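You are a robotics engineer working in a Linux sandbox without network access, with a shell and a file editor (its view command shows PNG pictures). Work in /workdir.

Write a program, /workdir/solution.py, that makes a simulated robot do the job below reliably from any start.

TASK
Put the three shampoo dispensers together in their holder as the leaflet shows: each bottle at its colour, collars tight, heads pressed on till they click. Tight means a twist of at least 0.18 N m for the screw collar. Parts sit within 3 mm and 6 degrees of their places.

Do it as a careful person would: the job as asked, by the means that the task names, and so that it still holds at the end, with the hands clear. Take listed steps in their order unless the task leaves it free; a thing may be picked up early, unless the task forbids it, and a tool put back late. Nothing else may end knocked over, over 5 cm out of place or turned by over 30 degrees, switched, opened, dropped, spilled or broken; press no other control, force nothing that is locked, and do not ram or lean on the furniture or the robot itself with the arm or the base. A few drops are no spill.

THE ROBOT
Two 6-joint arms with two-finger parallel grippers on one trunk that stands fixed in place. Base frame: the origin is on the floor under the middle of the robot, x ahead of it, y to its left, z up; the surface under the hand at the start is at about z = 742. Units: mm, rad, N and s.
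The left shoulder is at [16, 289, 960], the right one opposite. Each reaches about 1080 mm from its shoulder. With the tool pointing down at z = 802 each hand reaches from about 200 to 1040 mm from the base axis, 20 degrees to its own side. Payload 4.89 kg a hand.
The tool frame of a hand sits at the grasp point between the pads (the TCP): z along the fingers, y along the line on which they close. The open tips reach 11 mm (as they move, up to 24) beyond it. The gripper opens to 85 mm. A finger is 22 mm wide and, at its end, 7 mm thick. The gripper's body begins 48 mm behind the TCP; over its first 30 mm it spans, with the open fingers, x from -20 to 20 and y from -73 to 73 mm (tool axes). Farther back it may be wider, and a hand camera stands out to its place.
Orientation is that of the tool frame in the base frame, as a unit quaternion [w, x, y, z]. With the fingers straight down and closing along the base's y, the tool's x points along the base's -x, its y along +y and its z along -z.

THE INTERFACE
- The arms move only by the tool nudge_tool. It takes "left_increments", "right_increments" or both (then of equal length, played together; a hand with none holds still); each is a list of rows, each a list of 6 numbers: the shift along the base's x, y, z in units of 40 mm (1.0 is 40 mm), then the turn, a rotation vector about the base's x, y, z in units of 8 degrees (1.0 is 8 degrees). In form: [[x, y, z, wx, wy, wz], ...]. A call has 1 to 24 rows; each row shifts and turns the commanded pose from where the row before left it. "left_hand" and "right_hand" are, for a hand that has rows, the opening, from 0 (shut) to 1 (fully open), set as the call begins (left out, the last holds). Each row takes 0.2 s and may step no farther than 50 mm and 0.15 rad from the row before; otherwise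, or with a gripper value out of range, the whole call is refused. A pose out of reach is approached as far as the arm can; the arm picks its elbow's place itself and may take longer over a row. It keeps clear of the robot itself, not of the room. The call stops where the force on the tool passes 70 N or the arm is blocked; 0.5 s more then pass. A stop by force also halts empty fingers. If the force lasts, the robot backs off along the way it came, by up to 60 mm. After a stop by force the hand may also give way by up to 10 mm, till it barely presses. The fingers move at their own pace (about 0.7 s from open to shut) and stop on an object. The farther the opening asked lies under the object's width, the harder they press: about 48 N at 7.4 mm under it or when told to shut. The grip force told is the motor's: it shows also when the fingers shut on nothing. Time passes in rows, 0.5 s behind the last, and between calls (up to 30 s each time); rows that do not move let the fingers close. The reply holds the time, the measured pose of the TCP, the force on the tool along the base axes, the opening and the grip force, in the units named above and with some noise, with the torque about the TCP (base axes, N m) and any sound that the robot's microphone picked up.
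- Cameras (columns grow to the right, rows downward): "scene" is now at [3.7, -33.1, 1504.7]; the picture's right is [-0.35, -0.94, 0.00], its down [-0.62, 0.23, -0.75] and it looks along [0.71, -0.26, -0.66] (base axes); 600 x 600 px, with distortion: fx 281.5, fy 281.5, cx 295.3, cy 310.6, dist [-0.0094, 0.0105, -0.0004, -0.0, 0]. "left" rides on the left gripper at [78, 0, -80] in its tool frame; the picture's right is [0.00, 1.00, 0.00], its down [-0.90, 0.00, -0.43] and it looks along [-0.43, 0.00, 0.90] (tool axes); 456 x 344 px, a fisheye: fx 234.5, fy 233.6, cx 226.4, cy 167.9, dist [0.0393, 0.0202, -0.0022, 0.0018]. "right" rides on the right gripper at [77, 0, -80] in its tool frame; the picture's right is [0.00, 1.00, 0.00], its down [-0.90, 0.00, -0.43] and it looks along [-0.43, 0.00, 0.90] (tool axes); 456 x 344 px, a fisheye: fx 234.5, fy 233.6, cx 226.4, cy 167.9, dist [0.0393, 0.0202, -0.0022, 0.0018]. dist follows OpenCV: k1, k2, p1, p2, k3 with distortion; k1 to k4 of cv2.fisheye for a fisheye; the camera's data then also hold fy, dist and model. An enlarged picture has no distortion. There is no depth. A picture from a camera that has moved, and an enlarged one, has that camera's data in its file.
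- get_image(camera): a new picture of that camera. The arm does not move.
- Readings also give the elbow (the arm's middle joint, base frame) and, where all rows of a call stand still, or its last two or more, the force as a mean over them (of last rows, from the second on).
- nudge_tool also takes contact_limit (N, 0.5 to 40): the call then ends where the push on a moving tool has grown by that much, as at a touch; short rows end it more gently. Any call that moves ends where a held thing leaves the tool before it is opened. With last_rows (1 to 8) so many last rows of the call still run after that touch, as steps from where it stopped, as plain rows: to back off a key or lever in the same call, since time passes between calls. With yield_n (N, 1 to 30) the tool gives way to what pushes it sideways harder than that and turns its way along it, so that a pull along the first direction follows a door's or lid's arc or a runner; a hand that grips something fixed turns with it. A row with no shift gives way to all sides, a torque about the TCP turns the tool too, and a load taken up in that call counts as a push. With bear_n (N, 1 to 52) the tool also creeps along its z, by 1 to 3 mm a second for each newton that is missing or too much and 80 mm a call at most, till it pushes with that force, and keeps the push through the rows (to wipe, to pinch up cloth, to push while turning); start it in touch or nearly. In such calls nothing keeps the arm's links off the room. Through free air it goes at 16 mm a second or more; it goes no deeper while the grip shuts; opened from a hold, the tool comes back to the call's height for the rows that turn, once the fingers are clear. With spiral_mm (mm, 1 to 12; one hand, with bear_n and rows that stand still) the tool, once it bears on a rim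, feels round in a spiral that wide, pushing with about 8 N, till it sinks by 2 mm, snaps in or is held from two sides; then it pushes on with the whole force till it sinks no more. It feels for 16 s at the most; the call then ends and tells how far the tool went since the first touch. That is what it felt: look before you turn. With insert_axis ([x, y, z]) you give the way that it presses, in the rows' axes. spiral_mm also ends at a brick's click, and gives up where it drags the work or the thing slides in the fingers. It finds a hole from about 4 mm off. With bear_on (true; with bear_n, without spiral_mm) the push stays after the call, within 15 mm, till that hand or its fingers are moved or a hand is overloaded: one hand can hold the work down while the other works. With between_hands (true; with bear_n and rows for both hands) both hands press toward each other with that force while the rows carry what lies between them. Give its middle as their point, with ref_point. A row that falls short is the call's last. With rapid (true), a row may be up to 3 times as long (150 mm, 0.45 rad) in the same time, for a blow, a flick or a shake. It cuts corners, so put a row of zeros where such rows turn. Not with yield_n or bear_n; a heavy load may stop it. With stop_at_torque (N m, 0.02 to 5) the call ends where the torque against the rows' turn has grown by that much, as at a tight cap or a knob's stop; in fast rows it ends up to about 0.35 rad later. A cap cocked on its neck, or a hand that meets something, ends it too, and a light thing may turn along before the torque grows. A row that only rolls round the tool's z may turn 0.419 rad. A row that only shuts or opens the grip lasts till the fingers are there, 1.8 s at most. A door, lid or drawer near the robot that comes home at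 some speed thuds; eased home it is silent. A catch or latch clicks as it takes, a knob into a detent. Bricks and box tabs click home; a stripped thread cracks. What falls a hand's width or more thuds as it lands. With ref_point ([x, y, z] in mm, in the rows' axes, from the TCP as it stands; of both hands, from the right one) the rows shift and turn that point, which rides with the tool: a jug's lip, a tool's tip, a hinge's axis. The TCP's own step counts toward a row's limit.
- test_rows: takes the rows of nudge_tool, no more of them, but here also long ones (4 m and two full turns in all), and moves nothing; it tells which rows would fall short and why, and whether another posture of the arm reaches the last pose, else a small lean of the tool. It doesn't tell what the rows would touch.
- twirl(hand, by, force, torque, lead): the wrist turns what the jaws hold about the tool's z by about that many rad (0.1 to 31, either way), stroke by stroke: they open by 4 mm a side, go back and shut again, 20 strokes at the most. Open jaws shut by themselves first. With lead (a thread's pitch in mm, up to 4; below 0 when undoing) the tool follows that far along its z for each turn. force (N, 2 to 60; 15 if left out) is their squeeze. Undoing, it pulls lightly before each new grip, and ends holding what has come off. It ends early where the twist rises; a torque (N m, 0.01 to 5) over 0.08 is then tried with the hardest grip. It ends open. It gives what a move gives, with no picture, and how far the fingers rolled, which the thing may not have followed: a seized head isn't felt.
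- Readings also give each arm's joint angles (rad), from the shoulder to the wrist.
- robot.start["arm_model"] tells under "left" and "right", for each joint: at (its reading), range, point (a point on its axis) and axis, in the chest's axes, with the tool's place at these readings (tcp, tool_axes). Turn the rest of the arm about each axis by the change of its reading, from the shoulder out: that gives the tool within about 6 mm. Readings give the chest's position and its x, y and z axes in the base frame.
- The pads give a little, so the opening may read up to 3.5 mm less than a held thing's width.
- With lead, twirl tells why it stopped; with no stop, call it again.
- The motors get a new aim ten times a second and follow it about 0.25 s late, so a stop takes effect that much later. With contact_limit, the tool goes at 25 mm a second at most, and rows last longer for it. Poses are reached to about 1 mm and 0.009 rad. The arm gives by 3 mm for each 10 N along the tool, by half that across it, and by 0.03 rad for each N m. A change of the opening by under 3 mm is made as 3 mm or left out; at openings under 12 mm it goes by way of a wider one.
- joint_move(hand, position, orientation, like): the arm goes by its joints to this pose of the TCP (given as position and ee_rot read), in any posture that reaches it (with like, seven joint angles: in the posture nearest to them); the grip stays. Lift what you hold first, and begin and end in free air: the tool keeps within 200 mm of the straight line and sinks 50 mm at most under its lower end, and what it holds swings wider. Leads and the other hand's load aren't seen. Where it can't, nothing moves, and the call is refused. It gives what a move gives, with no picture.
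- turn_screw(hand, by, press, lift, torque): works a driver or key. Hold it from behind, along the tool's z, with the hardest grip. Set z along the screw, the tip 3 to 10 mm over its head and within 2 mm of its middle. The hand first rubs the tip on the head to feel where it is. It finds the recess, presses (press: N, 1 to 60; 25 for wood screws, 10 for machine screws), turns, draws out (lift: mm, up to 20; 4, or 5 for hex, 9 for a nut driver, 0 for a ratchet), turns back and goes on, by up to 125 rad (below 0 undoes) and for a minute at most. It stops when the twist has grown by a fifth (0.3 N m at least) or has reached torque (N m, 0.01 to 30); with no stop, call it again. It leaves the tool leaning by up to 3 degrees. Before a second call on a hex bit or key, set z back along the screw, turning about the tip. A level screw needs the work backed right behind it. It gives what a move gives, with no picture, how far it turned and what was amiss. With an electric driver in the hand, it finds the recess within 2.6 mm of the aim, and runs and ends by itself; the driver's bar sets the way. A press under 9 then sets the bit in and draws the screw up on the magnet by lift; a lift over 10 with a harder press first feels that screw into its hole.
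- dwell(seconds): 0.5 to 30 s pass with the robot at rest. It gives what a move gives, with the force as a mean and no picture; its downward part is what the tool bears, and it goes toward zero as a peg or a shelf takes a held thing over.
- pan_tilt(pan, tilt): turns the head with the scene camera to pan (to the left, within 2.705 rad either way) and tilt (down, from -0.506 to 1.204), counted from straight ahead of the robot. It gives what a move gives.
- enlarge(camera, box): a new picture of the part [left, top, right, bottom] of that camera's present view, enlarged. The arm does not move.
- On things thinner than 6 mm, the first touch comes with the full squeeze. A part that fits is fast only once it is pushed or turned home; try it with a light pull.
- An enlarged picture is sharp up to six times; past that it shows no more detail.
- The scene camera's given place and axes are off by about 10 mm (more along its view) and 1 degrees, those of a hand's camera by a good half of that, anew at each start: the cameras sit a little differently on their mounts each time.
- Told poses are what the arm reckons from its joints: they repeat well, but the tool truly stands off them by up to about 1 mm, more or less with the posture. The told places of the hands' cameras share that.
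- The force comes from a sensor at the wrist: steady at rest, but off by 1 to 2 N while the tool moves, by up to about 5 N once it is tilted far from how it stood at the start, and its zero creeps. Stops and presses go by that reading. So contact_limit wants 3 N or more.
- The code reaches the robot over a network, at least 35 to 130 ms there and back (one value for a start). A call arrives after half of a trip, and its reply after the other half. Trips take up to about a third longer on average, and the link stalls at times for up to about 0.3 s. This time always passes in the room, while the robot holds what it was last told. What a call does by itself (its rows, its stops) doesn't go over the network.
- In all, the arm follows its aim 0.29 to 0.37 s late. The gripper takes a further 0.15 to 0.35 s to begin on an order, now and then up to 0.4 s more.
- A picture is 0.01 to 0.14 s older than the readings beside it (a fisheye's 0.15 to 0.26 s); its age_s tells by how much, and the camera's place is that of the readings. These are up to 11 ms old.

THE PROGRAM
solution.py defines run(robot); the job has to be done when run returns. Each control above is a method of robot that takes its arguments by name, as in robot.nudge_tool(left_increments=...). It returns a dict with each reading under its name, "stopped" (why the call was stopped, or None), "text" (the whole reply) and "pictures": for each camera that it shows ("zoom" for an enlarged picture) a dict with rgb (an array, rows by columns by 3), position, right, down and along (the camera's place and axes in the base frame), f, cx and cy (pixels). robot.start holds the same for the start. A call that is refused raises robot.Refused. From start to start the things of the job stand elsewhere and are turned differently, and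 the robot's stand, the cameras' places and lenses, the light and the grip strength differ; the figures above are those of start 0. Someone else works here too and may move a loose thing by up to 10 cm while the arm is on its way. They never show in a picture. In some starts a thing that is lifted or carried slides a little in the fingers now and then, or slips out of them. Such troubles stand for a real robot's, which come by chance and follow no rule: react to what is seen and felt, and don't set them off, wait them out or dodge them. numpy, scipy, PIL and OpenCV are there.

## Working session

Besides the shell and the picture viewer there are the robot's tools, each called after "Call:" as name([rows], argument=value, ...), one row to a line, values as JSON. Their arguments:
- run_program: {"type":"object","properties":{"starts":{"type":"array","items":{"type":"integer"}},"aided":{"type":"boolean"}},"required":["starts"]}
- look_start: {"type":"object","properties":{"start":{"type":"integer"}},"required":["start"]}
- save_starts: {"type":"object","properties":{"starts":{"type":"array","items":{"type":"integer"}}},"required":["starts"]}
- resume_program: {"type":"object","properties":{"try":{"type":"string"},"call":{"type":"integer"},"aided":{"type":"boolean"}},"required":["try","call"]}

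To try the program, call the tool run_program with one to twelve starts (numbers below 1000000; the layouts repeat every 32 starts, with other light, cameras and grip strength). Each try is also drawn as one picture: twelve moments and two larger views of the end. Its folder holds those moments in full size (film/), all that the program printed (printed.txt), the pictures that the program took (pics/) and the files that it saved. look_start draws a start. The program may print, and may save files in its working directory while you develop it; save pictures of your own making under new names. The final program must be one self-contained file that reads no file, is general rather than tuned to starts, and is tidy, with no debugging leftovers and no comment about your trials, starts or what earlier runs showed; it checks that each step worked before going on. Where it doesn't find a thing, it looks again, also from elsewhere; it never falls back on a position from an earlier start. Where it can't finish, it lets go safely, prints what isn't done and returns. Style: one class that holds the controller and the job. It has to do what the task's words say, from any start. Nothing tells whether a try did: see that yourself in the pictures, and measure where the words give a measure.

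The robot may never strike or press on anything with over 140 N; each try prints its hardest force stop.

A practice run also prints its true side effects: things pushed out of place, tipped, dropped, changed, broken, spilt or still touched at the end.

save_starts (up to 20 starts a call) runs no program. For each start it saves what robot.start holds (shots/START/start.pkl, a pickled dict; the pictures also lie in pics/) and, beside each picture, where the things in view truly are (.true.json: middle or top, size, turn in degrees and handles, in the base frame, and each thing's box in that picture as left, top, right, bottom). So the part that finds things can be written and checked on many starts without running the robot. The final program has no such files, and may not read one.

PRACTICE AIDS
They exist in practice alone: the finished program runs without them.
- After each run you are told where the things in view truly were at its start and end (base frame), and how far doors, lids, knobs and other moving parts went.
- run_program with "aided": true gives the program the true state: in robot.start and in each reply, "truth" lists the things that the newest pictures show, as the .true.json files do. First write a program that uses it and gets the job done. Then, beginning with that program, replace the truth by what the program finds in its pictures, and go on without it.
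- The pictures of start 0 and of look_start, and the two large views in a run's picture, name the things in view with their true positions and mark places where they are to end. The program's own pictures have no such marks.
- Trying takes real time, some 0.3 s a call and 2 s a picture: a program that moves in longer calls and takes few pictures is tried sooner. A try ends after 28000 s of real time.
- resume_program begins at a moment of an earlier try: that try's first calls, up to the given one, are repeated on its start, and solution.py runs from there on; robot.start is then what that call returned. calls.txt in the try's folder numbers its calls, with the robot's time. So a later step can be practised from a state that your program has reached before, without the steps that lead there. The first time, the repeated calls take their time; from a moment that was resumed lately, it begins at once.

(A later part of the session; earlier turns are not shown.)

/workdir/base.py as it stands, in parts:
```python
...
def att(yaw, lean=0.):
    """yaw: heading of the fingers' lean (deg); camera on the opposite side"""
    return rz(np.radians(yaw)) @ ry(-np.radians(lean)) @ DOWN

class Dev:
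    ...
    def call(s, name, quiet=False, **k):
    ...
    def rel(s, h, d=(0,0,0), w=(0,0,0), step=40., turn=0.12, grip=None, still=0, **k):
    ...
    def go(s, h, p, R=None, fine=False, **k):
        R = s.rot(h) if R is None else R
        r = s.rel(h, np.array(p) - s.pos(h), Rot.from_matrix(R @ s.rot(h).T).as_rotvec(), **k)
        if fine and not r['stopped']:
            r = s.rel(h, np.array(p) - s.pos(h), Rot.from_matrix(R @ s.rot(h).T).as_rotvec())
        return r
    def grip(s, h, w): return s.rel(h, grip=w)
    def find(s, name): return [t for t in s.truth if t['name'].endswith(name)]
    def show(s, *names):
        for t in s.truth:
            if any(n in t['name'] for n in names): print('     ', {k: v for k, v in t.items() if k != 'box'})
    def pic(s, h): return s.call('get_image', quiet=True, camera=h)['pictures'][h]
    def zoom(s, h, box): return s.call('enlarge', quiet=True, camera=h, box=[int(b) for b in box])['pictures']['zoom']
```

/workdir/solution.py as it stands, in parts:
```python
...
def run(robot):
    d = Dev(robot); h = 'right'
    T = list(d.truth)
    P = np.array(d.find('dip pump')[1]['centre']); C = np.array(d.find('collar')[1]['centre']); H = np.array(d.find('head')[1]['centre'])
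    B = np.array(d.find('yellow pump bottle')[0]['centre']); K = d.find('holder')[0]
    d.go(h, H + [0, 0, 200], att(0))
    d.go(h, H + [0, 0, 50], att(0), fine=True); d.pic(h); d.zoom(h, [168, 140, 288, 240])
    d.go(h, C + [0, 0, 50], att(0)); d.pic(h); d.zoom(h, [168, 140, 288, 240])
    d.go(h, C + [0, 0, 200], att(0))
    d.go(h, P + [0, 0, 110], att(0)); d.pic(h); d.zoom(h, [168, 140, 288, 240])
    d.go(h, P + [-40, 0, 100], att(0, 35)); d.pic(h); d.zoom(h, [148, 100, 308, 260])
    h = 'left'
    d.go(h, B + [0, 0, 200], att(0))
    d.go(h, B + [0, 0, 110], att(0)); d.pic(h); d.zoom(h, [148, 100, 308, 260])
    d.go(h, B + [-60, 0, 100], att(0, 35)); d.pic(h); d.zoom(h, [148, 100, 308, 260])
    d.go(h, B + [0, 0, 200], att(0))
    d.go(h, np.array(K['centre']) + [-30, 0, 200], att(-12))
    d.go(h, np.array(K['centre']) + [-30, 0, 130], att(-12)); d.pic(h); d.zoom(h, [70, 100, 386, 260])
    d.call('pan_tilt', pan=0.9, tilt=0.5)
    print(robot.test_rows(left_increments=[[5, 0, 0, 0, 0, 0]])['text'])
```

View /workdir/v/m.png

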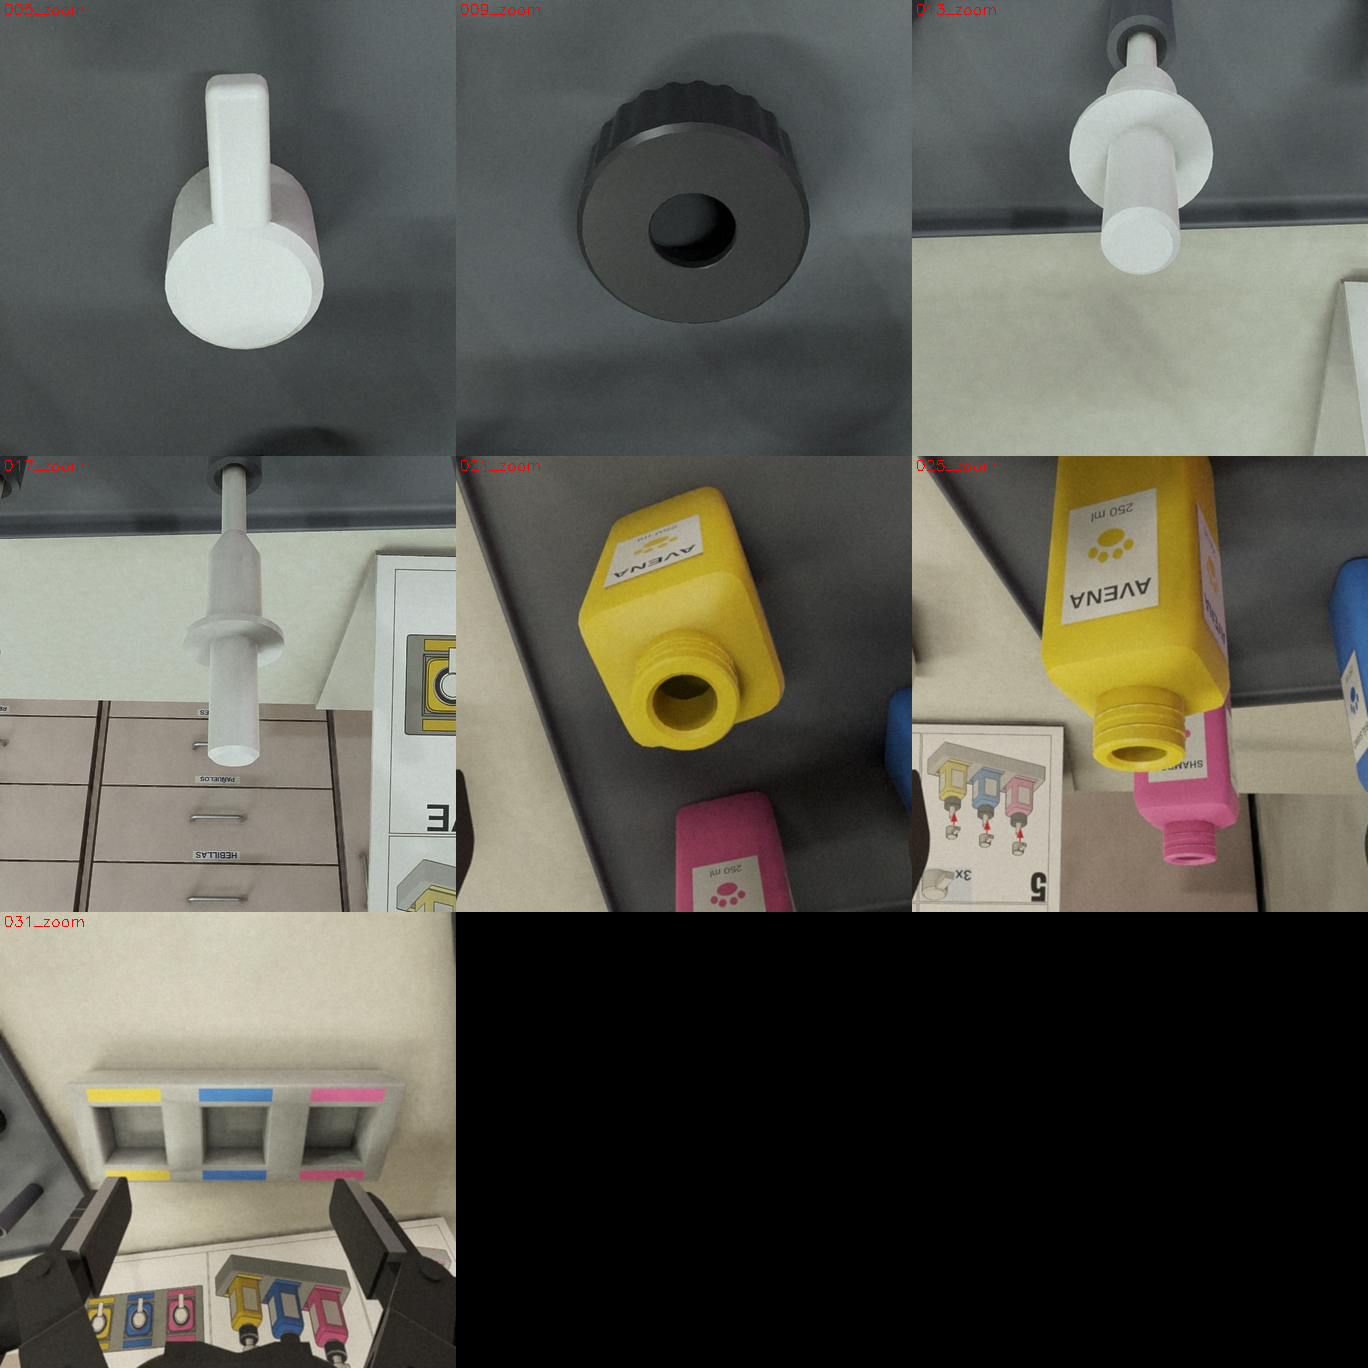

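View /workdir/v/m2.png

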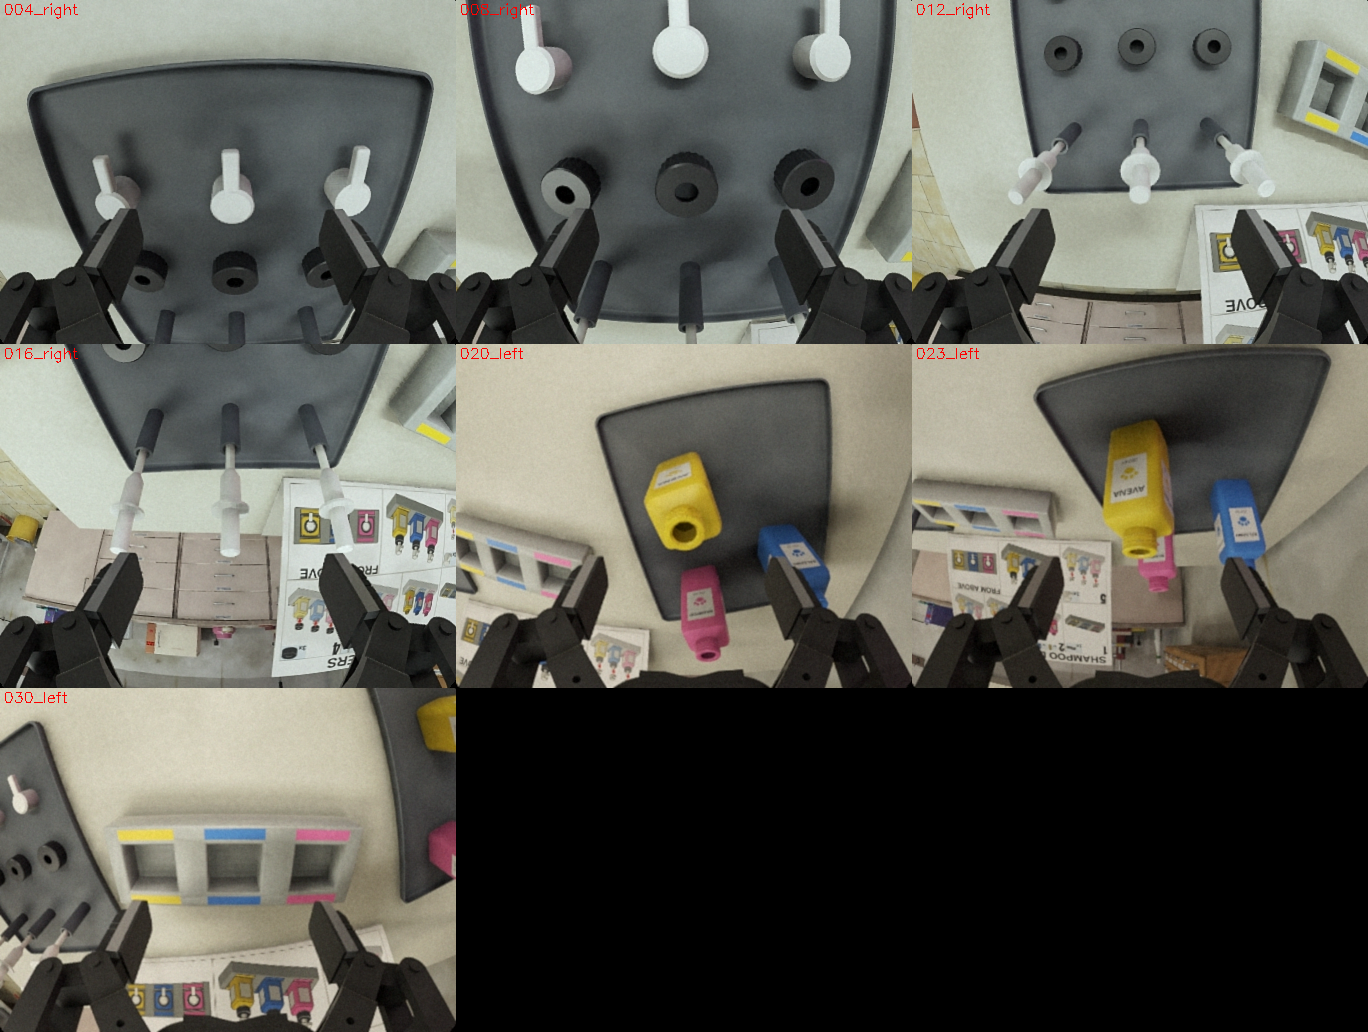

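```bash
cd /workdir && cat > exp.py <<'E'
def run(robot):
    d = Dev(robot)
    P = np.array(d.find('dip pump')[0]['centre']); C = np.array(d.find('collar')[0]['centre']); Ht = d.find('head')[0]
    Bt = d.find('blue pump bottle')[0]; B = np.array(Bt['centre']); K = d.find('holder')[0]; Kc = np.array(K['centre'])
    z0 = Bt['foot_top_z'][0]
    at = lambda p, z: np.array([p[0], p[1], z])
    h = 'left'
    R = att(Bt['yaw'] + 90)
    d.go(h, at(B, z0 + 220), R, grip=70)
    d.go(h, at(B, z0 + 95), R, fine=True)
    d.grip(h, 40)
    d.go(h, at(B, z0 + 235), R)
    R = att(K['yaw'] + 90)
    d.go(h, at(Kc + [-20, 100, 0], z0 + 235), R)
    d.go(h, at(Kc, z0 + 145), R, fine=True); d.pic(h); d.show('blue', 'holder')
    d.rel(h, [0, 0, -60], step=5, contact_limit=8); d.pic(h); d.show('blue', 'holder')
    d.grip(h, 62)
    d.rel(h, [0, 0, 60]); d.go(h, [650, 300, 1030], att(0))
    h = 'right'
    R = att(15, 15); off = -R[:, 2] * 8
    d.go(h, at(P, z0 + 220) + off, R, grip=35)
    d.go(h, at(P, z0 + 135) + off, R, fine=True)
    d.grip(h, 0); d.pic(h); d.show('dip')
    d.rel(h, [0, 0, 70], step=15)
    d.rel(h, [0, 0, 80]); d.pic(h); d.zoom(h, [148, 100, 308, 300]); d.show('dip')
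    d.go(h, at(Kc, z0 + 280) + off, R, fine=True); d.zoom(h, [148, 100, 308, 300])
    d.rel(h, [0, 0, -155], step=7, contact_limit=5); d.pic(h); d.show('dip', 'blue')
    d.grip(h, 35); d.rel(h, [0, 0, 60]); d.zoom(h, [148, 100, 308, 300]); d.show('dip', 'blue')
    R = att(15)
    d.go(h, at(C, z0 + 220), R, grip=55)
    d.go(h, at(C, z0 + 27), R, fine=True)
    d.grip(h, 0)
    d.go(h, at(C, z0 + 200), R);  d.pic(h); d.zoom(h, [168, 200, 288, 320]); d.show('collar')
    d.go(h, at(Kc, z0 + 190), R, fine=True); d.zoom(h, [148, 140, 308, 320])
    d.rel(h, [0, 0, -60], step=3, contact_limit=5); d.zoom(h, [148, 140, 308, 320]); d.show('collar', 'dip', 'blue')
    for i in range(4):
        r = d.call('twirl', hand=h, by=6.0, force=15, lead=3, torque=0.25); d.zoom(h, [148, 140, 308, 320]); d.show('collar', 'blue', 'holder')
E
cat base.py exp.py > solution.py
```

```text
(no output)
```

Call:
run_program(starts=[16], aided=true)

```text
start 16: the program ran to its end; ended at 167 s after 51 calls; force stops 0; side effects: none; picture: runs/006_start16/film.png
truly, at the start (base frame, mm): bottle holder middle [852.0, 2.0, 758.0], turned -102.0 degrees; pink pump bottle middle [889.0, 286.0, 804.0], turned -74.0 degrees; dip pump middle [890.0, -214.0, 814.0], turned -88.0 degrees; blue pump bottle middle [822.0, 384.0, 804.0], turned -85.0 degrees; dip pump middle [893.0, -289.0, 814.0], turned -88.0 degrees; yellow pump bottle middle [736.0, 259.0, 804.0], turned -69.0 degrees; dip pump middle [897.0, -364.0, 814.0], turned -88.0 degrees; screw collar middle [805.0, -218.0, 751.0], turned 92.0 degrees; pump head middle [720.0, -222.0, 753.0], turned -88.0 degrees; screw collar middle [809.0, -293.0, 751.0], turned 92.0 degrees; pump head middle [723.0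, -297.0, 753.0], turned -88.0 degrees; screw collar middle [812.0, -368.0, 751.0], turned 92.0 degrees; pump head middle [726.0, -372.0, 753.0], turned -88.0 degrees; bottle tray middle [794.0, 322.0, 745.0], turned -78.0 degrees; pump tray middle [814.0, -293.0, 768.0], turned -88.0 degrees
truly, at the end (base frame, mm): bottle holder middle [852.0, 2.0, 758.0], turned -102.0 degrees; pink pump bottle middle [889.0, 286.0, 804.0], turned -74.0 degrees; dip pump middle [851.0, 3.0, 832.0], turned -86.0 degrees; blue pump bottle middle [851.0, 3.0, 810.0], turned -101.0 degrees; dip pump middle [893.0, -289.0, 814.0], turned -88.0 degrees; yellow pump bottle middle [736.0, 259.0, 804.0], turned -69.0 degrees; dip pump middle [897.0, -364.0, 814.0], turned -88.0 degrees; screw collar middle [851.0, 3.0, 868.0], turned 84.0 degrees; pump head middle [720.0, -222.0, 753.0], turned -88.0 degrees; screw collar middle [809.0, -293.0, 751.0], turned 92.0 degrees; pump head middle [723.0, -297.0, 753.0], turned -88.0 degrees; screw collar middle [812.0, -368.0, 751.0], turned 92.0 degrees; pump head middle [726.0, -372.0, 753.0], turned -88.0 degrees; dispenser leaflet middle [1102.0, -11.0, 871.0], turned -92.0 degrees; bottle tray middle [794.0, 322.0, 745.0], turned -78.0 degrees; pump tray middle [814.0, -293.0, 768.0], turned -88.0 degrees
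0.0]}
      {'name': 'screw collar', 'centre': [812.0, -368.0, 751.0], 'size': [36.0, 36.0, 18.0], 'yaw': 92.0, 'tilt': 0, 'foot_top_z': [742.0, 760.0]}
#48 twirl right {'hand': 'right', 'by': 6.0, 'force': 15, 'lead': 3, 'torque': 0.25} [30.1s] pics=[] stopped=None :: time_s: 141.7 | position: [850.5, 4.4, 888.4] | ee_rot: [0.008, 0.847, 0.531, -0.003] | contact_force: [0.2, -0.2, 0.4] | mean force: [0.27, -0.46, 0.44] | ft_torque: [0.04, 0.03, 0.0] | gripper_width: 54.0 | grasp_force: 0.1 | fingers rolled: 6.004 | strokes: 3
      {'name': 'bottle holder', 'centre': [852.0, 2.0, 758.0], 'size': [250.0, 90.0, 40.0], 'yaw': -102.0, 'tilt': 0, 'foot_top_z': [738.0, 778.0]}
      {'name': 'blue pump bottle', 'centre': [852.0, 2.0, 810.0], 'size': [50.0, 50.0, 124.0], 'yaw': -103.0, 'tilt': 0, 'foot_top_z': [748.0, 872.0]}
      {'name': 'screw collar', 'centre': [852.0, 2.0, 869.0], 'size': [36.0, 36.0, 18.0], 'yaw': 143.0, 'tilt': 0, 'foot_top_z': [860.0, 878.0]}
      {'name': 'screw collar', 'centre': [809.0, -293.0, 751.0], 'size': [36.0, 36.0, 18.0], 'yaw': 92.0, 'tilt': 0, 'foot_top_z': [742.0, 760.0]}
      {'name': 'screw collar', 'centre': [812.0, -368.0, 751.0], 'size': [36.0, 36.0, 18.0], 'yaw': 92.0, 'tilt': 0, 'foot_top_z': [742.0, 760.0]}
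#50 twirl right {'hand': 'right', 'by': 6.0, 'force': 15, 'lead': 3, 'torque': 0.25} [32.2s] pics=[] stopped=the twist at the wrist rose to the torque asked for :: time_s: 167.0 | position: [851.0, 4.2, 888.2] | ee_rot: [0.001, -0.534, 0.846, -0.005] | contact_force: [0.4, 0.2, 0.9] | mean force: [0.35, 0.11, 0.69] | ft_torque: [-0.03, 0.05, -0.02] | gripper_width: 54.0 | grasp_force: 0.1 | fingers rolled: 0.663 | strokes: 2 | stopped: the twist at the wrist rose to the torque asked for
      {'name': 'bottle holder', 'centre': [852.0, 2.0, 758.0], 'size': [250.0, 90.0, 40.0], 'yaw': -102.0, 'tilt': 0, 'foot_top_z': [738.0, 778.0]}
      {'name': 'blue pump bottle', 'centre': [851.0, 3.0, 810.0], 'size': [50.0, 50.0, 124.0], 'yaw': -101.0, 'tilt': 0, 'foot_top_z': [748.0, 872.0]}
      {'name': 'screw collar', 'centre': [851.0, 3.0, 868.0], 'size': [36.0, 36.0, 18.0], 'yaw': 84.0, 'tilt': 0, 'foot_top_z': [859.0, 877.0]}
      {'name': 'screw collar', 'centre': [809.0, -293.0, 751.0], 'size': [36.0, 36.0, 18.0], 'yaw': 92.0, 'tilt': 0, 'foot_top_z': [742.0, 760.0]}
      {'name': 'screw collar', 'centre': [812.0, -368.0, 751.0], 'size': [36.0, 36.0, 18.0], 'yaw': 92.0, 'tilt': 0, 'foot_top_z': [742.0, 760.0]}
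```

```bash
cd /workdir && cat > pr.sh <<'E'
#!/bin/bash
# compact print of a run's log
d=${1:-$(ls -d runs/* | tail -1)}
sed -E "s/ pics=\[\]//; s/ \| (left|right) joints allow[^|]*//; s/contact_force/F/; s/ft_torque/T/; s/gripper_width/w/; s/grasp_force/g/; s/position/p/; s/stopped=None //; s/'size': \[[^]]*\], //; s/nudge_tool //; s/'//g; s/time_s/t/; s/ee_rot/q/; s/: / /g" $d/printed.txt
E
chmod +x pr.sh; ./pr.sh | grep -v -E '\-(289|364|293|368)\.0'
```

```text
#1 left {left_hand 0.8235294117647058} [1.3s] : t 2.3 | p [821.6, 384.8, 961.8] | q [0.001, -0.043, 0.999, -0.002] | F [0.5, -1.0, -0.2] | T [0.15, 0.06, -0.01] | w 70.3 | g 0.1
#2 left {} [0.8s] : t 3.9 | p [822.1, 384.0, 836.6] | q [-0.001, -0.042, 0.999, 0.003] | F [0.0, -0.3, 0.9] | T [0.05, 0.0, 0.01] | w 70.3 | g 0.1
#3 left {} [0.5s] : t 4.8 | p [822.1, 384.0, 837.6] | q [-0.001, -0.046, 0.999, -0.002] | F [0.2, -0.1, -0.4] | T [0.01, 0.03, -0.01] | w 70.3 | g 0.1
#4 left {left_hand 0.47058823529411764} [1.4s] : t 6.5 | p [822.1, 384.0, 837.7] | q [-0.001, -0.047, 0.999, -0.001] | F [0.3, 0.1, 0.0] | mean force [0.26, -0.02, 0.02] | T [0.01, 0.07, 0.01] | w 50.0 | g 34.0
#5 left {} [2.1s] : t 8.1 | p [821.8, 384.2, 976.6] | q [-0.001, -0.043, 0.999, -0.002] | F [0.1, 0.0, -0.9] | T [-0.01, 0.02, -0.02] | w 50.0 | g 33.2
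#6 left {} [2.6s] : t 10.4 | p [832.2, 101.2, 977.0] | q [0.002, 0.104, 0.995, 0.003] | F [0.0, -0.4, -0.8] | T [0.05, 0.01, -0.01] | w 50.0 | g 33.0
#7 left {} [1.7s] : t 11.9 | p [851.8, 2.1, 887.0] | q [0.001, 0.106, 0.994, -0.001] | F [-0.3, 0.0, -0.6] | T [-0.01, -0.03, 0.01] | w 50.0 | g 33.4
#8 left {} [1.1s] : t 12.8 | p [851.6, 1.9, 886.7] | q [0.0, 0.106, 0.994, -0.001] | F [0.0, 0.0, -0.5] | T [0.0, 0.0, 0.0] | w 50.0 | g 33.9
      {name bottle holder, centre [852.0, 2.0, 758.0], yaw -102.0, tilt 0, foot_top_z [738.0, 778.0]}
      {name blue pump bottle, centre [852.0, 2.0, 853.0], yaw -103.0, tilt 0, foot_top_z [791.0, 915.0]}
#10 left {contact_limit 8} [3.8s] stopped=stopped in row 11 (left hand) the force on the tool changed by as much as was asked; the commanded pose now lies on the rows line, as far along as the tool got : t 15.7 | p [851.8, 1.9, 843.7] | q [0.001, 0.106, 0.994, -0.001] | F [-0.1, -0.1, 1.0] | T [0.01, 0.0, 0.01] | w 50.0 | g 34.0| stopped in row 11 (left hand) the force on the tool changed by as much as was asked; the commanded pose now lies on the rows line, as far along as the tool got
      {name bottle holder, centre [852.0, 2.0, 758.0], yaw -102.0, tilt 0, foot_top_z [738.0, 778.0]}
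      {name blue pump bottle, centre [852.0, 3.0, 810.0], yaw -103.0, tilt 0, foot_top_z [748.0, 872.0]}
#12 left {left_hand 0.7294117647058823} [1.1s] : t 17.1 | p [851.8, 2.0, 843.7] | q [0.001, 0.106, 0.994, -0.001] | F [-0.2, 0.2, 0.1] | mean force [-0.08, -0.16, 0.28] | T [-0.03, -0.04, 0.02] | w 62.5 | g 0.2
#13 left {} [0.8s] : t 18.2 | p [851.9, 1.9, 903.3] | q [0.001, 0.106, 0.994, -0.001] | F [-0.2, 0.0, -0.8] | T [0.0, -0.04, 0.0] | w 62.5 | g 0.0
#14 left {} [1.4s] : t 21.0 | p [649.8, 299.8, 1030.3] | q [0.001, -0.001, 1.0, 0.002] | F [0.2, -1.1, -0.8] | T [0.18, 0.02, -0.02] | w 62.5 | g 0.1
#15 right {right_hand 0.4117647058823529} [1.4s] : t 23.5 | p [887.1, -214.3, 969.9] | q [0.13, -0.128, 0.983, 0.017] | F [0.0, -0.8, 0.0] | T [0.11, 0.02, 0.04] | w 35.1 | g 0.1
#16 right {} [0.9s] : t 24.8 | p [888.7, -215.1, 885.0] | q [0.13, -0.131, 0.983, 0.017] | F [0.3, -0.5, 0.4] | T [0.07, 0.09, 0.03] | w 35.1 | g 0.1
#17 right {} [0.5s] : t 25.8 | p [887.6, -214.4, 884.6] | q [0.13, -0.131, 0.983, 0.017] | F [0.9, -0.8, 1.0] | T [0.1, 0.18, 0.05] | w 35.1 | g 0.1
#18 right {right_hand 0.0} [1.1s] : t 27.3 | p [887.6, -214.4, 884.5] | q [0.129, -0.131, 0.983, 0.017] | F [1.0, -0.6, 1.0] | mean force [0.9, -0.56, 0.99] | T [0.07, 0.21, 0.04] | w 11.5 | g 38.2
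      {name dip pump, centre [890.0, -214.0, 814.0], yaw -87.0, tilt 0, foot_top_z [742.0, 886.0]}
#20 right {} [1.6s] : t 29.1 | p [887.2, -214.5, 954.1] | q [0.129, -0.131, 0.983, 0.017] | F [0.5, -0.3, -0.8] | T [0.04, 0.07, 0.02] | w 11.5 | g 37.7
#21 right {} [1.2s] : t 30.2 | p [887.8, -214.3, 1034.7] | q [0.129, -0.131, 0.983, 0.017] | F [0.3, 0.2, 0.2] | T [-0.03, 0.08, -0.01] | w 11.5 | g 38.4
      {name dip pump, centre [890.0, -214.0, 964.0], yaw -87.0, tilt 0, foot_top_z [892.0, 1036.0]}
#24 right {} [1.7s] : t 32.3 | p [849.7, 1.9, 1029.6] | q [0.13, -0.128, 0.983, 0.019] | F [0.1, -0.4, -0.6] | T [0.08, 0.01, 0.02] | w 11.5 | g 37.5
#25 right {} [0.7s] : t 33.2 | p [849.9, 0.8, 1029.6] | q [0.13, -0.127, 0.983, 0.014] | F [0.2, -0.6, -1.1] | T [0.1, 0.01, 0.03] | w 11.5 | g 37.8
#27 right {contact_limit 5} [5.5s] stopped=stopped in row 21 (right hand) the force on the tool changed by as much as was asked; the commanded pose now lies on the rows line, as far along as the tool got : t 39.5 | p [850.2, 1.5, 902.7] | q [0.13, -0.127, 0.983, 0.014] | F [0.7, -0.2, 0.7] | T [0.02, 0.1, 0.01] | w 11.5 | g 37.9| stopped in row 21 (right hand) the force on the tool changed by as much as was asked; the commanded pose now lies on the rows line, as far along as the tool got
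      {name dip pump, centre [852.0, 2.0, 832.0], yaw -88.0, tilt 0, foot_top_z [760.0, 904.0]}
      {name blue pump bottle, centre [852.0, 3.0, 810.0], yaw -103.0, tilt 0, foot_top_z [748.0, 872.0]}
#29 right {right_hand 0.4117647058823529} [1.1s] : t 40.8 | p [850.1, 1.5, 902.7] | q [0.13, -0.127, 0.983, 0.014] | F [0.2, 0.0, 0.4] | mean force [0.47, 0.0, 0.23] | T [0.0, 0.07, 0.0] | w 35.1 | g 0.0
#30 right {} [0.6s] : t 42.0 | p [850.0, 1.5, 962.2] | q [0.129, -0.127, 0.983, 0.014] | F [0.3, -0.4, -0.2] | T [0.05, 0.06, 0.0] | w 35.1 | g 0.1
      {name dip pump, centre [852.0, 2.0, 832.0], yaw -88.0, tilt 0, foot_top_z [760.0, 904.0]}
      {name blue pump bottle, centre [852.0, 3.0, 810.0], yaw -103.0, tilt 0, foot_top_z [748.0, 872.0]}
#32 right {right_hand 0.6470588235294118} [1.1s] : t 43.9 | p [804.8, -218.6, 962.6] | q [0.0, -0.131, 0.991, 0.004] | F [0.4, -0.5, 0.2] | T [0.07, 0.06, 0.0] | w 55.1 | g 0.1
#33 right {} [1.0s] : t 45.7 | p [805.4, -218.2, 768.9] | q [-0.002, -0.131, 0.991, -0.001] | F [0.4, -0.1, 0.4] | T [0.01, 0.06, 0.0] | w 55.1 | g 0.0
#34 right {} [0.7s] : t 46.6 | p [804.4, -218.1, 769.6] | q [0.003, -0.131, 0.991, -0.002] | F [0.3, -0.3, 0.5] | T [0.05, 0.05, 0.0] | w 55.1 | g 0.0
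#35 right {right_hand 0.0} [2.5s] : t 48.8 | p [804.5, -218.0, 769.2] | q [0.003, -0.131, 0.991, -0.002] | F [0.3, 0.0, 0.7] | mean force [0.29, 0.02, 0.45] | T [0.01, 0.04, 0.0] | w 35.5 | g 37.1
#36 right {} [2.4s] : t 50.5 | p [805.5, -217.9, 941.9] | q [-0.002, -0.132, 0.991, -0.001] | F [0.1, 0.5, -0.6] | T [-0.08, 0.02, 0.0] | w 35.5 | g 37.0
      {name screw collar, centre [806.0, -217.0, 924.0], yaw 93.0, tilt 1, foot_top_z [915.0, 933.0]}
#39 right {} [3.4s] : t 53.1 | p [852.3, 2.1, 932.8] | q [0.001, -0.13, 0.991, 0.002] | F [0.6, -0.2, -0.3] | T [0.03, 0.09, 0.0] | w 35.5 | g 37.3
#40 right {} [1.3s] : t 54.0 | p [852.3, 2.3, 931.8] | q [0.001, -0.13, 0.991, 0.002] | F [0.6, -0.4, -0.2] | T [0.06, 0.08, 0.0] | w 35.5 | g 37.0
#42 right {contact_limit 5} [4.7s] stopped=stopped in row 15 (right hand) the force on the tool changed by as much as was asked; the commanded pose now lies on the rows line, as far along as the tool got : t 57.5 | p [851.7, 1.5, 895.5] | q [0.002, -0.13, 0.991, 0.001] | F [0.7, 0.1, 1.8] | T [-0.05, 0.09, 0.0] | w 35.5 | g 37.0| stopped in row 15 (right hand) the force on the tool changed by as much as was asked; the commanded pose now lies on the rows line, as far along as the tool got
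      {name dip pump, centre [852.0, 2.0, 832.0], yaw -88.0, tilt 0, foot_top_z [760.0, 905.0]}
      {name blue pump bottle, centre [852.0, 3.0, 810.0], yaw -102.0, tilt 0, foot_top_z [748.0, 873.0]}
      {name screw collar, centre [852.0, 2.0, 877.0], yaw 92.0, tilt 0, foot_top_z [868.0, 887.0]}
#44 twirl right {hand right, by 6.0, force 15, lead 3, torque 0.25} [35.9s] : t 88.4 | p [851.7, 2.1, 892.4] | q [0.001, -0.271, 0.962, -0.005] | F [0.9, 0.7, 1.1] | mean force [0.69, 0.52, 1.07] | T [-0.11, 0.14, -0.01] | w 54.0 | g 0.1 | fingers rolled 6.004 | strokes 4
      {name bottle holder, centre [852.0, 2.0, 758.0], yaw -102.0, tilt 0, foot_top_z [738.0, 778.0]}
      {name blue pump bottle, centre [852.0, 3.0, 810.0], yaw -104.0, tilt 0, foot_top_z [748.0, 872.0]}
      {name screw collar, centre [852.0, 3.0, 874.0], yaw 110.0, tilt 0, foot_top_z [865.0, 883.0]}
#46 twirl right {hand right, by 6.0, force 15, lead 3, torque 0.25} [36.8s] : t 120.1 | p [851.2, 2.8, 889.8] | q [0.002, -0.405, 0.914, -0.009] | F [0.2, -0.7, 0.9] | mean force [0.36, -0.55, 0.83] | T [0.09, 0.02, -0.01] | w 54.0 | g 0.1 | fingers rolled 6.004 | strokes 4
      {name bottle holder, centre [852.0, 2.0, 758.0], yaw -102.0, tilt 0, foot_top_z [738.0, 778.0]}
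      {name blue pump bottle, centre [852.0, 2.0, 810.0], yaw -104.0, tilt 0, foot_top_z [748.0, 872.0]}
      {name screw collar, centre [852.0, 2.0, 871.0], yaw 126.0, tilt 0, foot_top_z [862.0, 880.0]}
#48 twirl right {hand right, by 6.0, force 15, lead 3, torque 0.25} [30.1s] : t 141.7 | p [850.5, 4.4, 888.4] | q [0.008, 0.847, 0.531, -0.003] | F [0.2, -0.2, 0.4] | mean force [0.27, -0.46, 0.44] | T [0.04, 0.03, 0.0] | w 54.0 | g 0.1 | fingers rolled 6.004 | strokes 3
      {name bottle holder, centre [852.0, 2.0, 758.0], yaw -102.0, tilt 0, foot_top_z [738.0, 778.0]}
      {name blue pump bottle, centre [852.0, 2.0, 810.0], yaw -103.0, tilt 0, foot_top_z [748.0, 872.0]}
      {name screw collar, centre [852.0, 2.0, 869.0], yaw 143.0, tilt 0, foot_top_z [860.0, 878.0]}
#50 twirl right {hand right, by 6.0, force 15, lead 3, torque 0.25} [32.2s] stopped=the twist at the wrist rose to the torque asked for : t 167.0 | p [851.0, 4.2, 888.2] | q [0.001, -0.534, 0.846, -0.005] | F [0.4, 0.2, 0.9] | mean force [0.35, 0.11, 0.69] | T [-0.03, 0.05, -0.02] | w 54.0 | g 0.1 | fingers rolled 0.663 | strokes 2 | stopped the twist at the wrist rose to the torque asked for
      {name bottle holder, centre [852.0, 2.0, 758.0], yaw -102.0, tilt 0, foot_top_z [738.0, 778.0]}
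      {name blue pump bottle, centre [851.0, 3.0, 810.0], yaw -101.0, tilt 0, foot_top_z [748.0, 872.0]}
      {name screw collar, centre [851.0, 3.0, 868.0], yaw 84.0, tilt 0, foot_top_z [859.0, 877.0]}
```

```bash
cd /workdir && cat > exp.py <<'E'
def run(robot):
    d = Dev(robot)
    Ht = d.find('head'); print(Ht)
    H = np.array([720., -222, 753]) + 10.5 * np.array([np.cos(np.radians(2)), np.sin(np.radians(2)), 0]); Kc = np.array([851.3, 2.7, 758]); z0 = 742
    at = lambda p, z: np.array([p[0], p[1], z])
    h = 'right'
    print(d.r['right_joint angles'])
    d.go(h, at(Kc, 887), att(45), fine=True, turn=0.14)
    d.rel(h, grip=0, still=4)
    for i in range(8):
        r = d.rel(h, w=[0, 0, -0.035], still=3)
        if abs(r['right_ft_torque'][2]) > 0.3: break
    d.pic(h); d.show('collar', 'blue', 'holder')
    d.grip(h, 50)
    d.rel(h, [0, 0, 70])
    R = att(2)
    d.go(h, at(H, z0 + 220), R, grip=45)
    d.go(h, at(H, z0 + 28), R, fine=True)
    d.grip(h, 0)
    d.go(h, at(H, z0 + 215), R);  d.pic(h); d.zoom(h, [148, 160, 308, 320]); d.show('head')
    R = att(-12)
    d.go(h, at(Kc, z0 + 200), R, fine=True); d.zoom(h, [148, 140, 308, 320])
    d.rel(h, [0, 0, -40], step=2, contact_limit=4, still=0); d.zoom(h, [148, 140, 308, 320]); d.show('head', 'dip', 'blue')
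    for i in range(25):
        r = d.rel(h, [0, 0, -1], still=3)
        if r['right_contact_force'][2] > 45: break
    d.zoom(h, [148, 140, 308, 320]); d.show('head', 'dip', 'blue')
    d.rel(h, [0, 0, 10], step=2, still=2)
    d.grip(h, 45); d.rel(h, [0, 0, 60]); d.zoom(h, [148, 100, 308, 300]); d.show('head', 'dip', 'blue')
    # push the holder with shut fingers
    d.go(h, [760, -20, 960], att(-12), grip=0)
    d.go(h, [780, 17, 960], att(-12)); d.go(h, [770, 19, 860], att(-12, 20)); d.pic('scene'); d.zoom('scene', [220, 170, 360, 310])
E
cat base.py exp.py > solution.py
```

```text
(no output)
```

Call:
resume_program(try="runs/006_start16", call=51, aided=true)

```text
start 16: the program ran to its end; ended at 239 s after 55 calls; force stops 0; side effects: none; picture: runs/007_start16/film.png
truly, at the start (base frame, mm): bottle holder middle [852.0, 2.0, 758.0], turned -102.0 degrees; pink pump bottle middle [889.0, 286.0, 804.0], turned -74.0 degrees; dip pump middle [890.0, -214.0, 814.0], turned -88.0 degrees; blue pump bottle middle [822.0, 384.0, 804.0], turned -85.0 degrees; dip pump middle [893.0, -289.0, 814.0], turned -88.0 degrees; yellow pump bottle middle [736.0, 259.0, 804.0], turned -69.0 degrees; dip pump middle [897.0, -364.0, 814.0], turned -88.0 degrees; screw collar middle [805.0, -218.0, 751.0], turned 92.0 degrees; pump head middle [720.0, -222.0, 753.0], turned -88.0 degrees; screw collar middle [809.0, -293.0, 751.0], turned 92.0 degrees; pump head middle [723.0, -297.0, 753.0], turned -88.0 degrees; screw collar middle [812.0, -368.0, 751.0], turned 92.0 degrees; pump head middle [726.0, -372.0, 753.0], turned -88.0 degrees; bottle tray middle [794.0, 322.0, 745.0], turned -78.0 degrees; pump tray middle [814.0, -293.0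, 768.0], turned -88.0 degrees
truly, at the end (base frame, mm): bottle holder middle [852.0, 2.0, 758.0], turned -102.0 degrees; pink pump bottle middle [889.0, 286.0, 804.0], turned -74.0 degrees; dip pump middle [851.0, 2.0, 832.0], turned -87.0 degrees; blue pump bottle middle [851.0, 2.0, 810.0], turned -101.0 degrees; dip pump middle [893.0, -289.0, 814.0], turned -88.0 degrees; yellow pump bottle middle [736.0, 259.0, 804.0], turned -69.0 degrees; dip pump middle [897.0, -364.0, 814.0], turned -88.0 degrees; screw collar middle [851.0, 2.0, 868.0], turned 83.0 degrees; pump head middle [839.0, 3.0, 906.0], turned -98.0 degrees; screw collar middle [809.0, -293.0, 751.0], turned 92.0 degrees; pump head middle [723.0, -297.0, 753.0], turned -88.0 degrees; screw collar middle [812.0, -368.0, 751.0], turned 92.0 degrees; pump head middle [726.0, -372.0, 753.0], turned -88.0 degrees; bottle tray middle [794.0, 322.0, 745.0], turned -78.0 degrees; dispenser leaflet middle [1102.0, -11.0, 871.0], turned -92.0 degrees; pump tray middle [814.0, -293.0, 768.0], turned -88.0 degrees
joints allow a turn about the tool's z of: [2.443, -3.491]
#49 nudge_tool right {} [0.5s] pics=[] stopped=None :: time_s: 235.3 | position: [851.3, 2.0, 936.8] | ee_rot: [-0.002, 0.104, 0.995, 0.001] | contact_force: [0.3, 0.2, 0.8] | ft_torque: [-0.02, 0.04, -0.01] | gripper_width: 44.8 | grasp_force: 0.1 | right hand out of reach, approached as far as the arm can: row 1 (row 1: joint 3 at its end (1 is at the shoulder); short by 8.0 mm and 0.0 rad) | right joints allow a turn about the tool's z of: [2.443, -3.491]
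      {'name': 'dip pump', 'centre': [852.0, 3.0, 832.0], 'size': [26.0, 26.0, 144.0], 'yaw': -87.0, 'tilt': 0, 'foot_top_z': [760.0, 904.0]}
      {'name': 'blue pump bottle', 'centre': [852.0, 3.0, 810.0], 'size': [50.0, 50.0, 124.0], 'yaw': -102.0, 'tilt': 0, 'foot_top_z': [748.0, 872.0]}
      {'name': 'dip pump', 'centre': [893.0, -289.0, 814.0], 'size': [26.0, 26.0, 144.0], 'yaw': -88.0, 'tilt': 0, 'foot_top_z': [742.0, 886.0]}
      {'name': 'dip pump', 'centre': [897.0, -364.0, 814.0], 'size': [26.0, 26.0, 144.0], 'yaw': -88.0, 'tilt': 0, 'foot_top_z': [742.0, 886.0]}
      {'name': 'pump head', 'centre': [841.0, 5.0, 907.0], 'size': [25.0, 46.0, 22.0], 'yaw': -102.0, 'tilt': 1, 'foot_top_z': [895.0, 918.0]}
      {'name': 'pump head', 'centre': [723.0, -297.0, 753.0], 'size': [25.0, 46.0, 22.0], 'yaw': -88.0, 'tilt': 0, 'foot_top_z': [742.0, 764.0]}
      {'name': 'pump head', 'centre': [726.0, -372.0, 753.0], 'size': [25.0, 46.0, 22.0], 'yaw': -88.0, 'tilt': 0, 'foot_top_z': [742.0, 764.0]}
#51 nudge_tool right {'right_hand': 0.0} [1.7s] pics=[] stopped=None :: time_s: 236.8 | position: [760.2, -19.6, 960.1] | ee_rot: [0.001, 0.104, 0.995, 0.001] | contact_force: [0.4, 0.1, 0.8] | ft_torque: [-0.01, 0.05, 0.0] | gripper_width: 0.0 | grasp_force: 28.9 | right joints allow a turn about the tool's z of: [2.443, -3.491]
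#52 nudge_tool right {} [0.8s] pics=[] stopped=None :: time_s: 237.9 | position: [779.5, 17.2, 960.2] | ee_rot: [-0.001, 0.104, 0.995, 0.0] | contact_force: [0.4, -0.4, 0.6] | ft_torque: [0.07, 0.03, 0.01] | gripper_width: 0.0 | grasp_force: 29.4 | right joints allow a turn about the tool's z of: [2.443, -3.665]
#53 nudge_tool right {} [1.0s] pics=[] stopped=None :: time_s: 239.2 | position: [770.0, 18.7, 860.1] | ee_rot: [0.172, 0.107, 0.979, -0.02] | contact_force: [0.1, -0.2, -0.3] | ft_torque: [0.03, 0.02, 0.03] | gripper_width: 0.0 | grasp_force: 28.9 | right joints allow a turn about the tool's z of: [2.269, -3.665]
```

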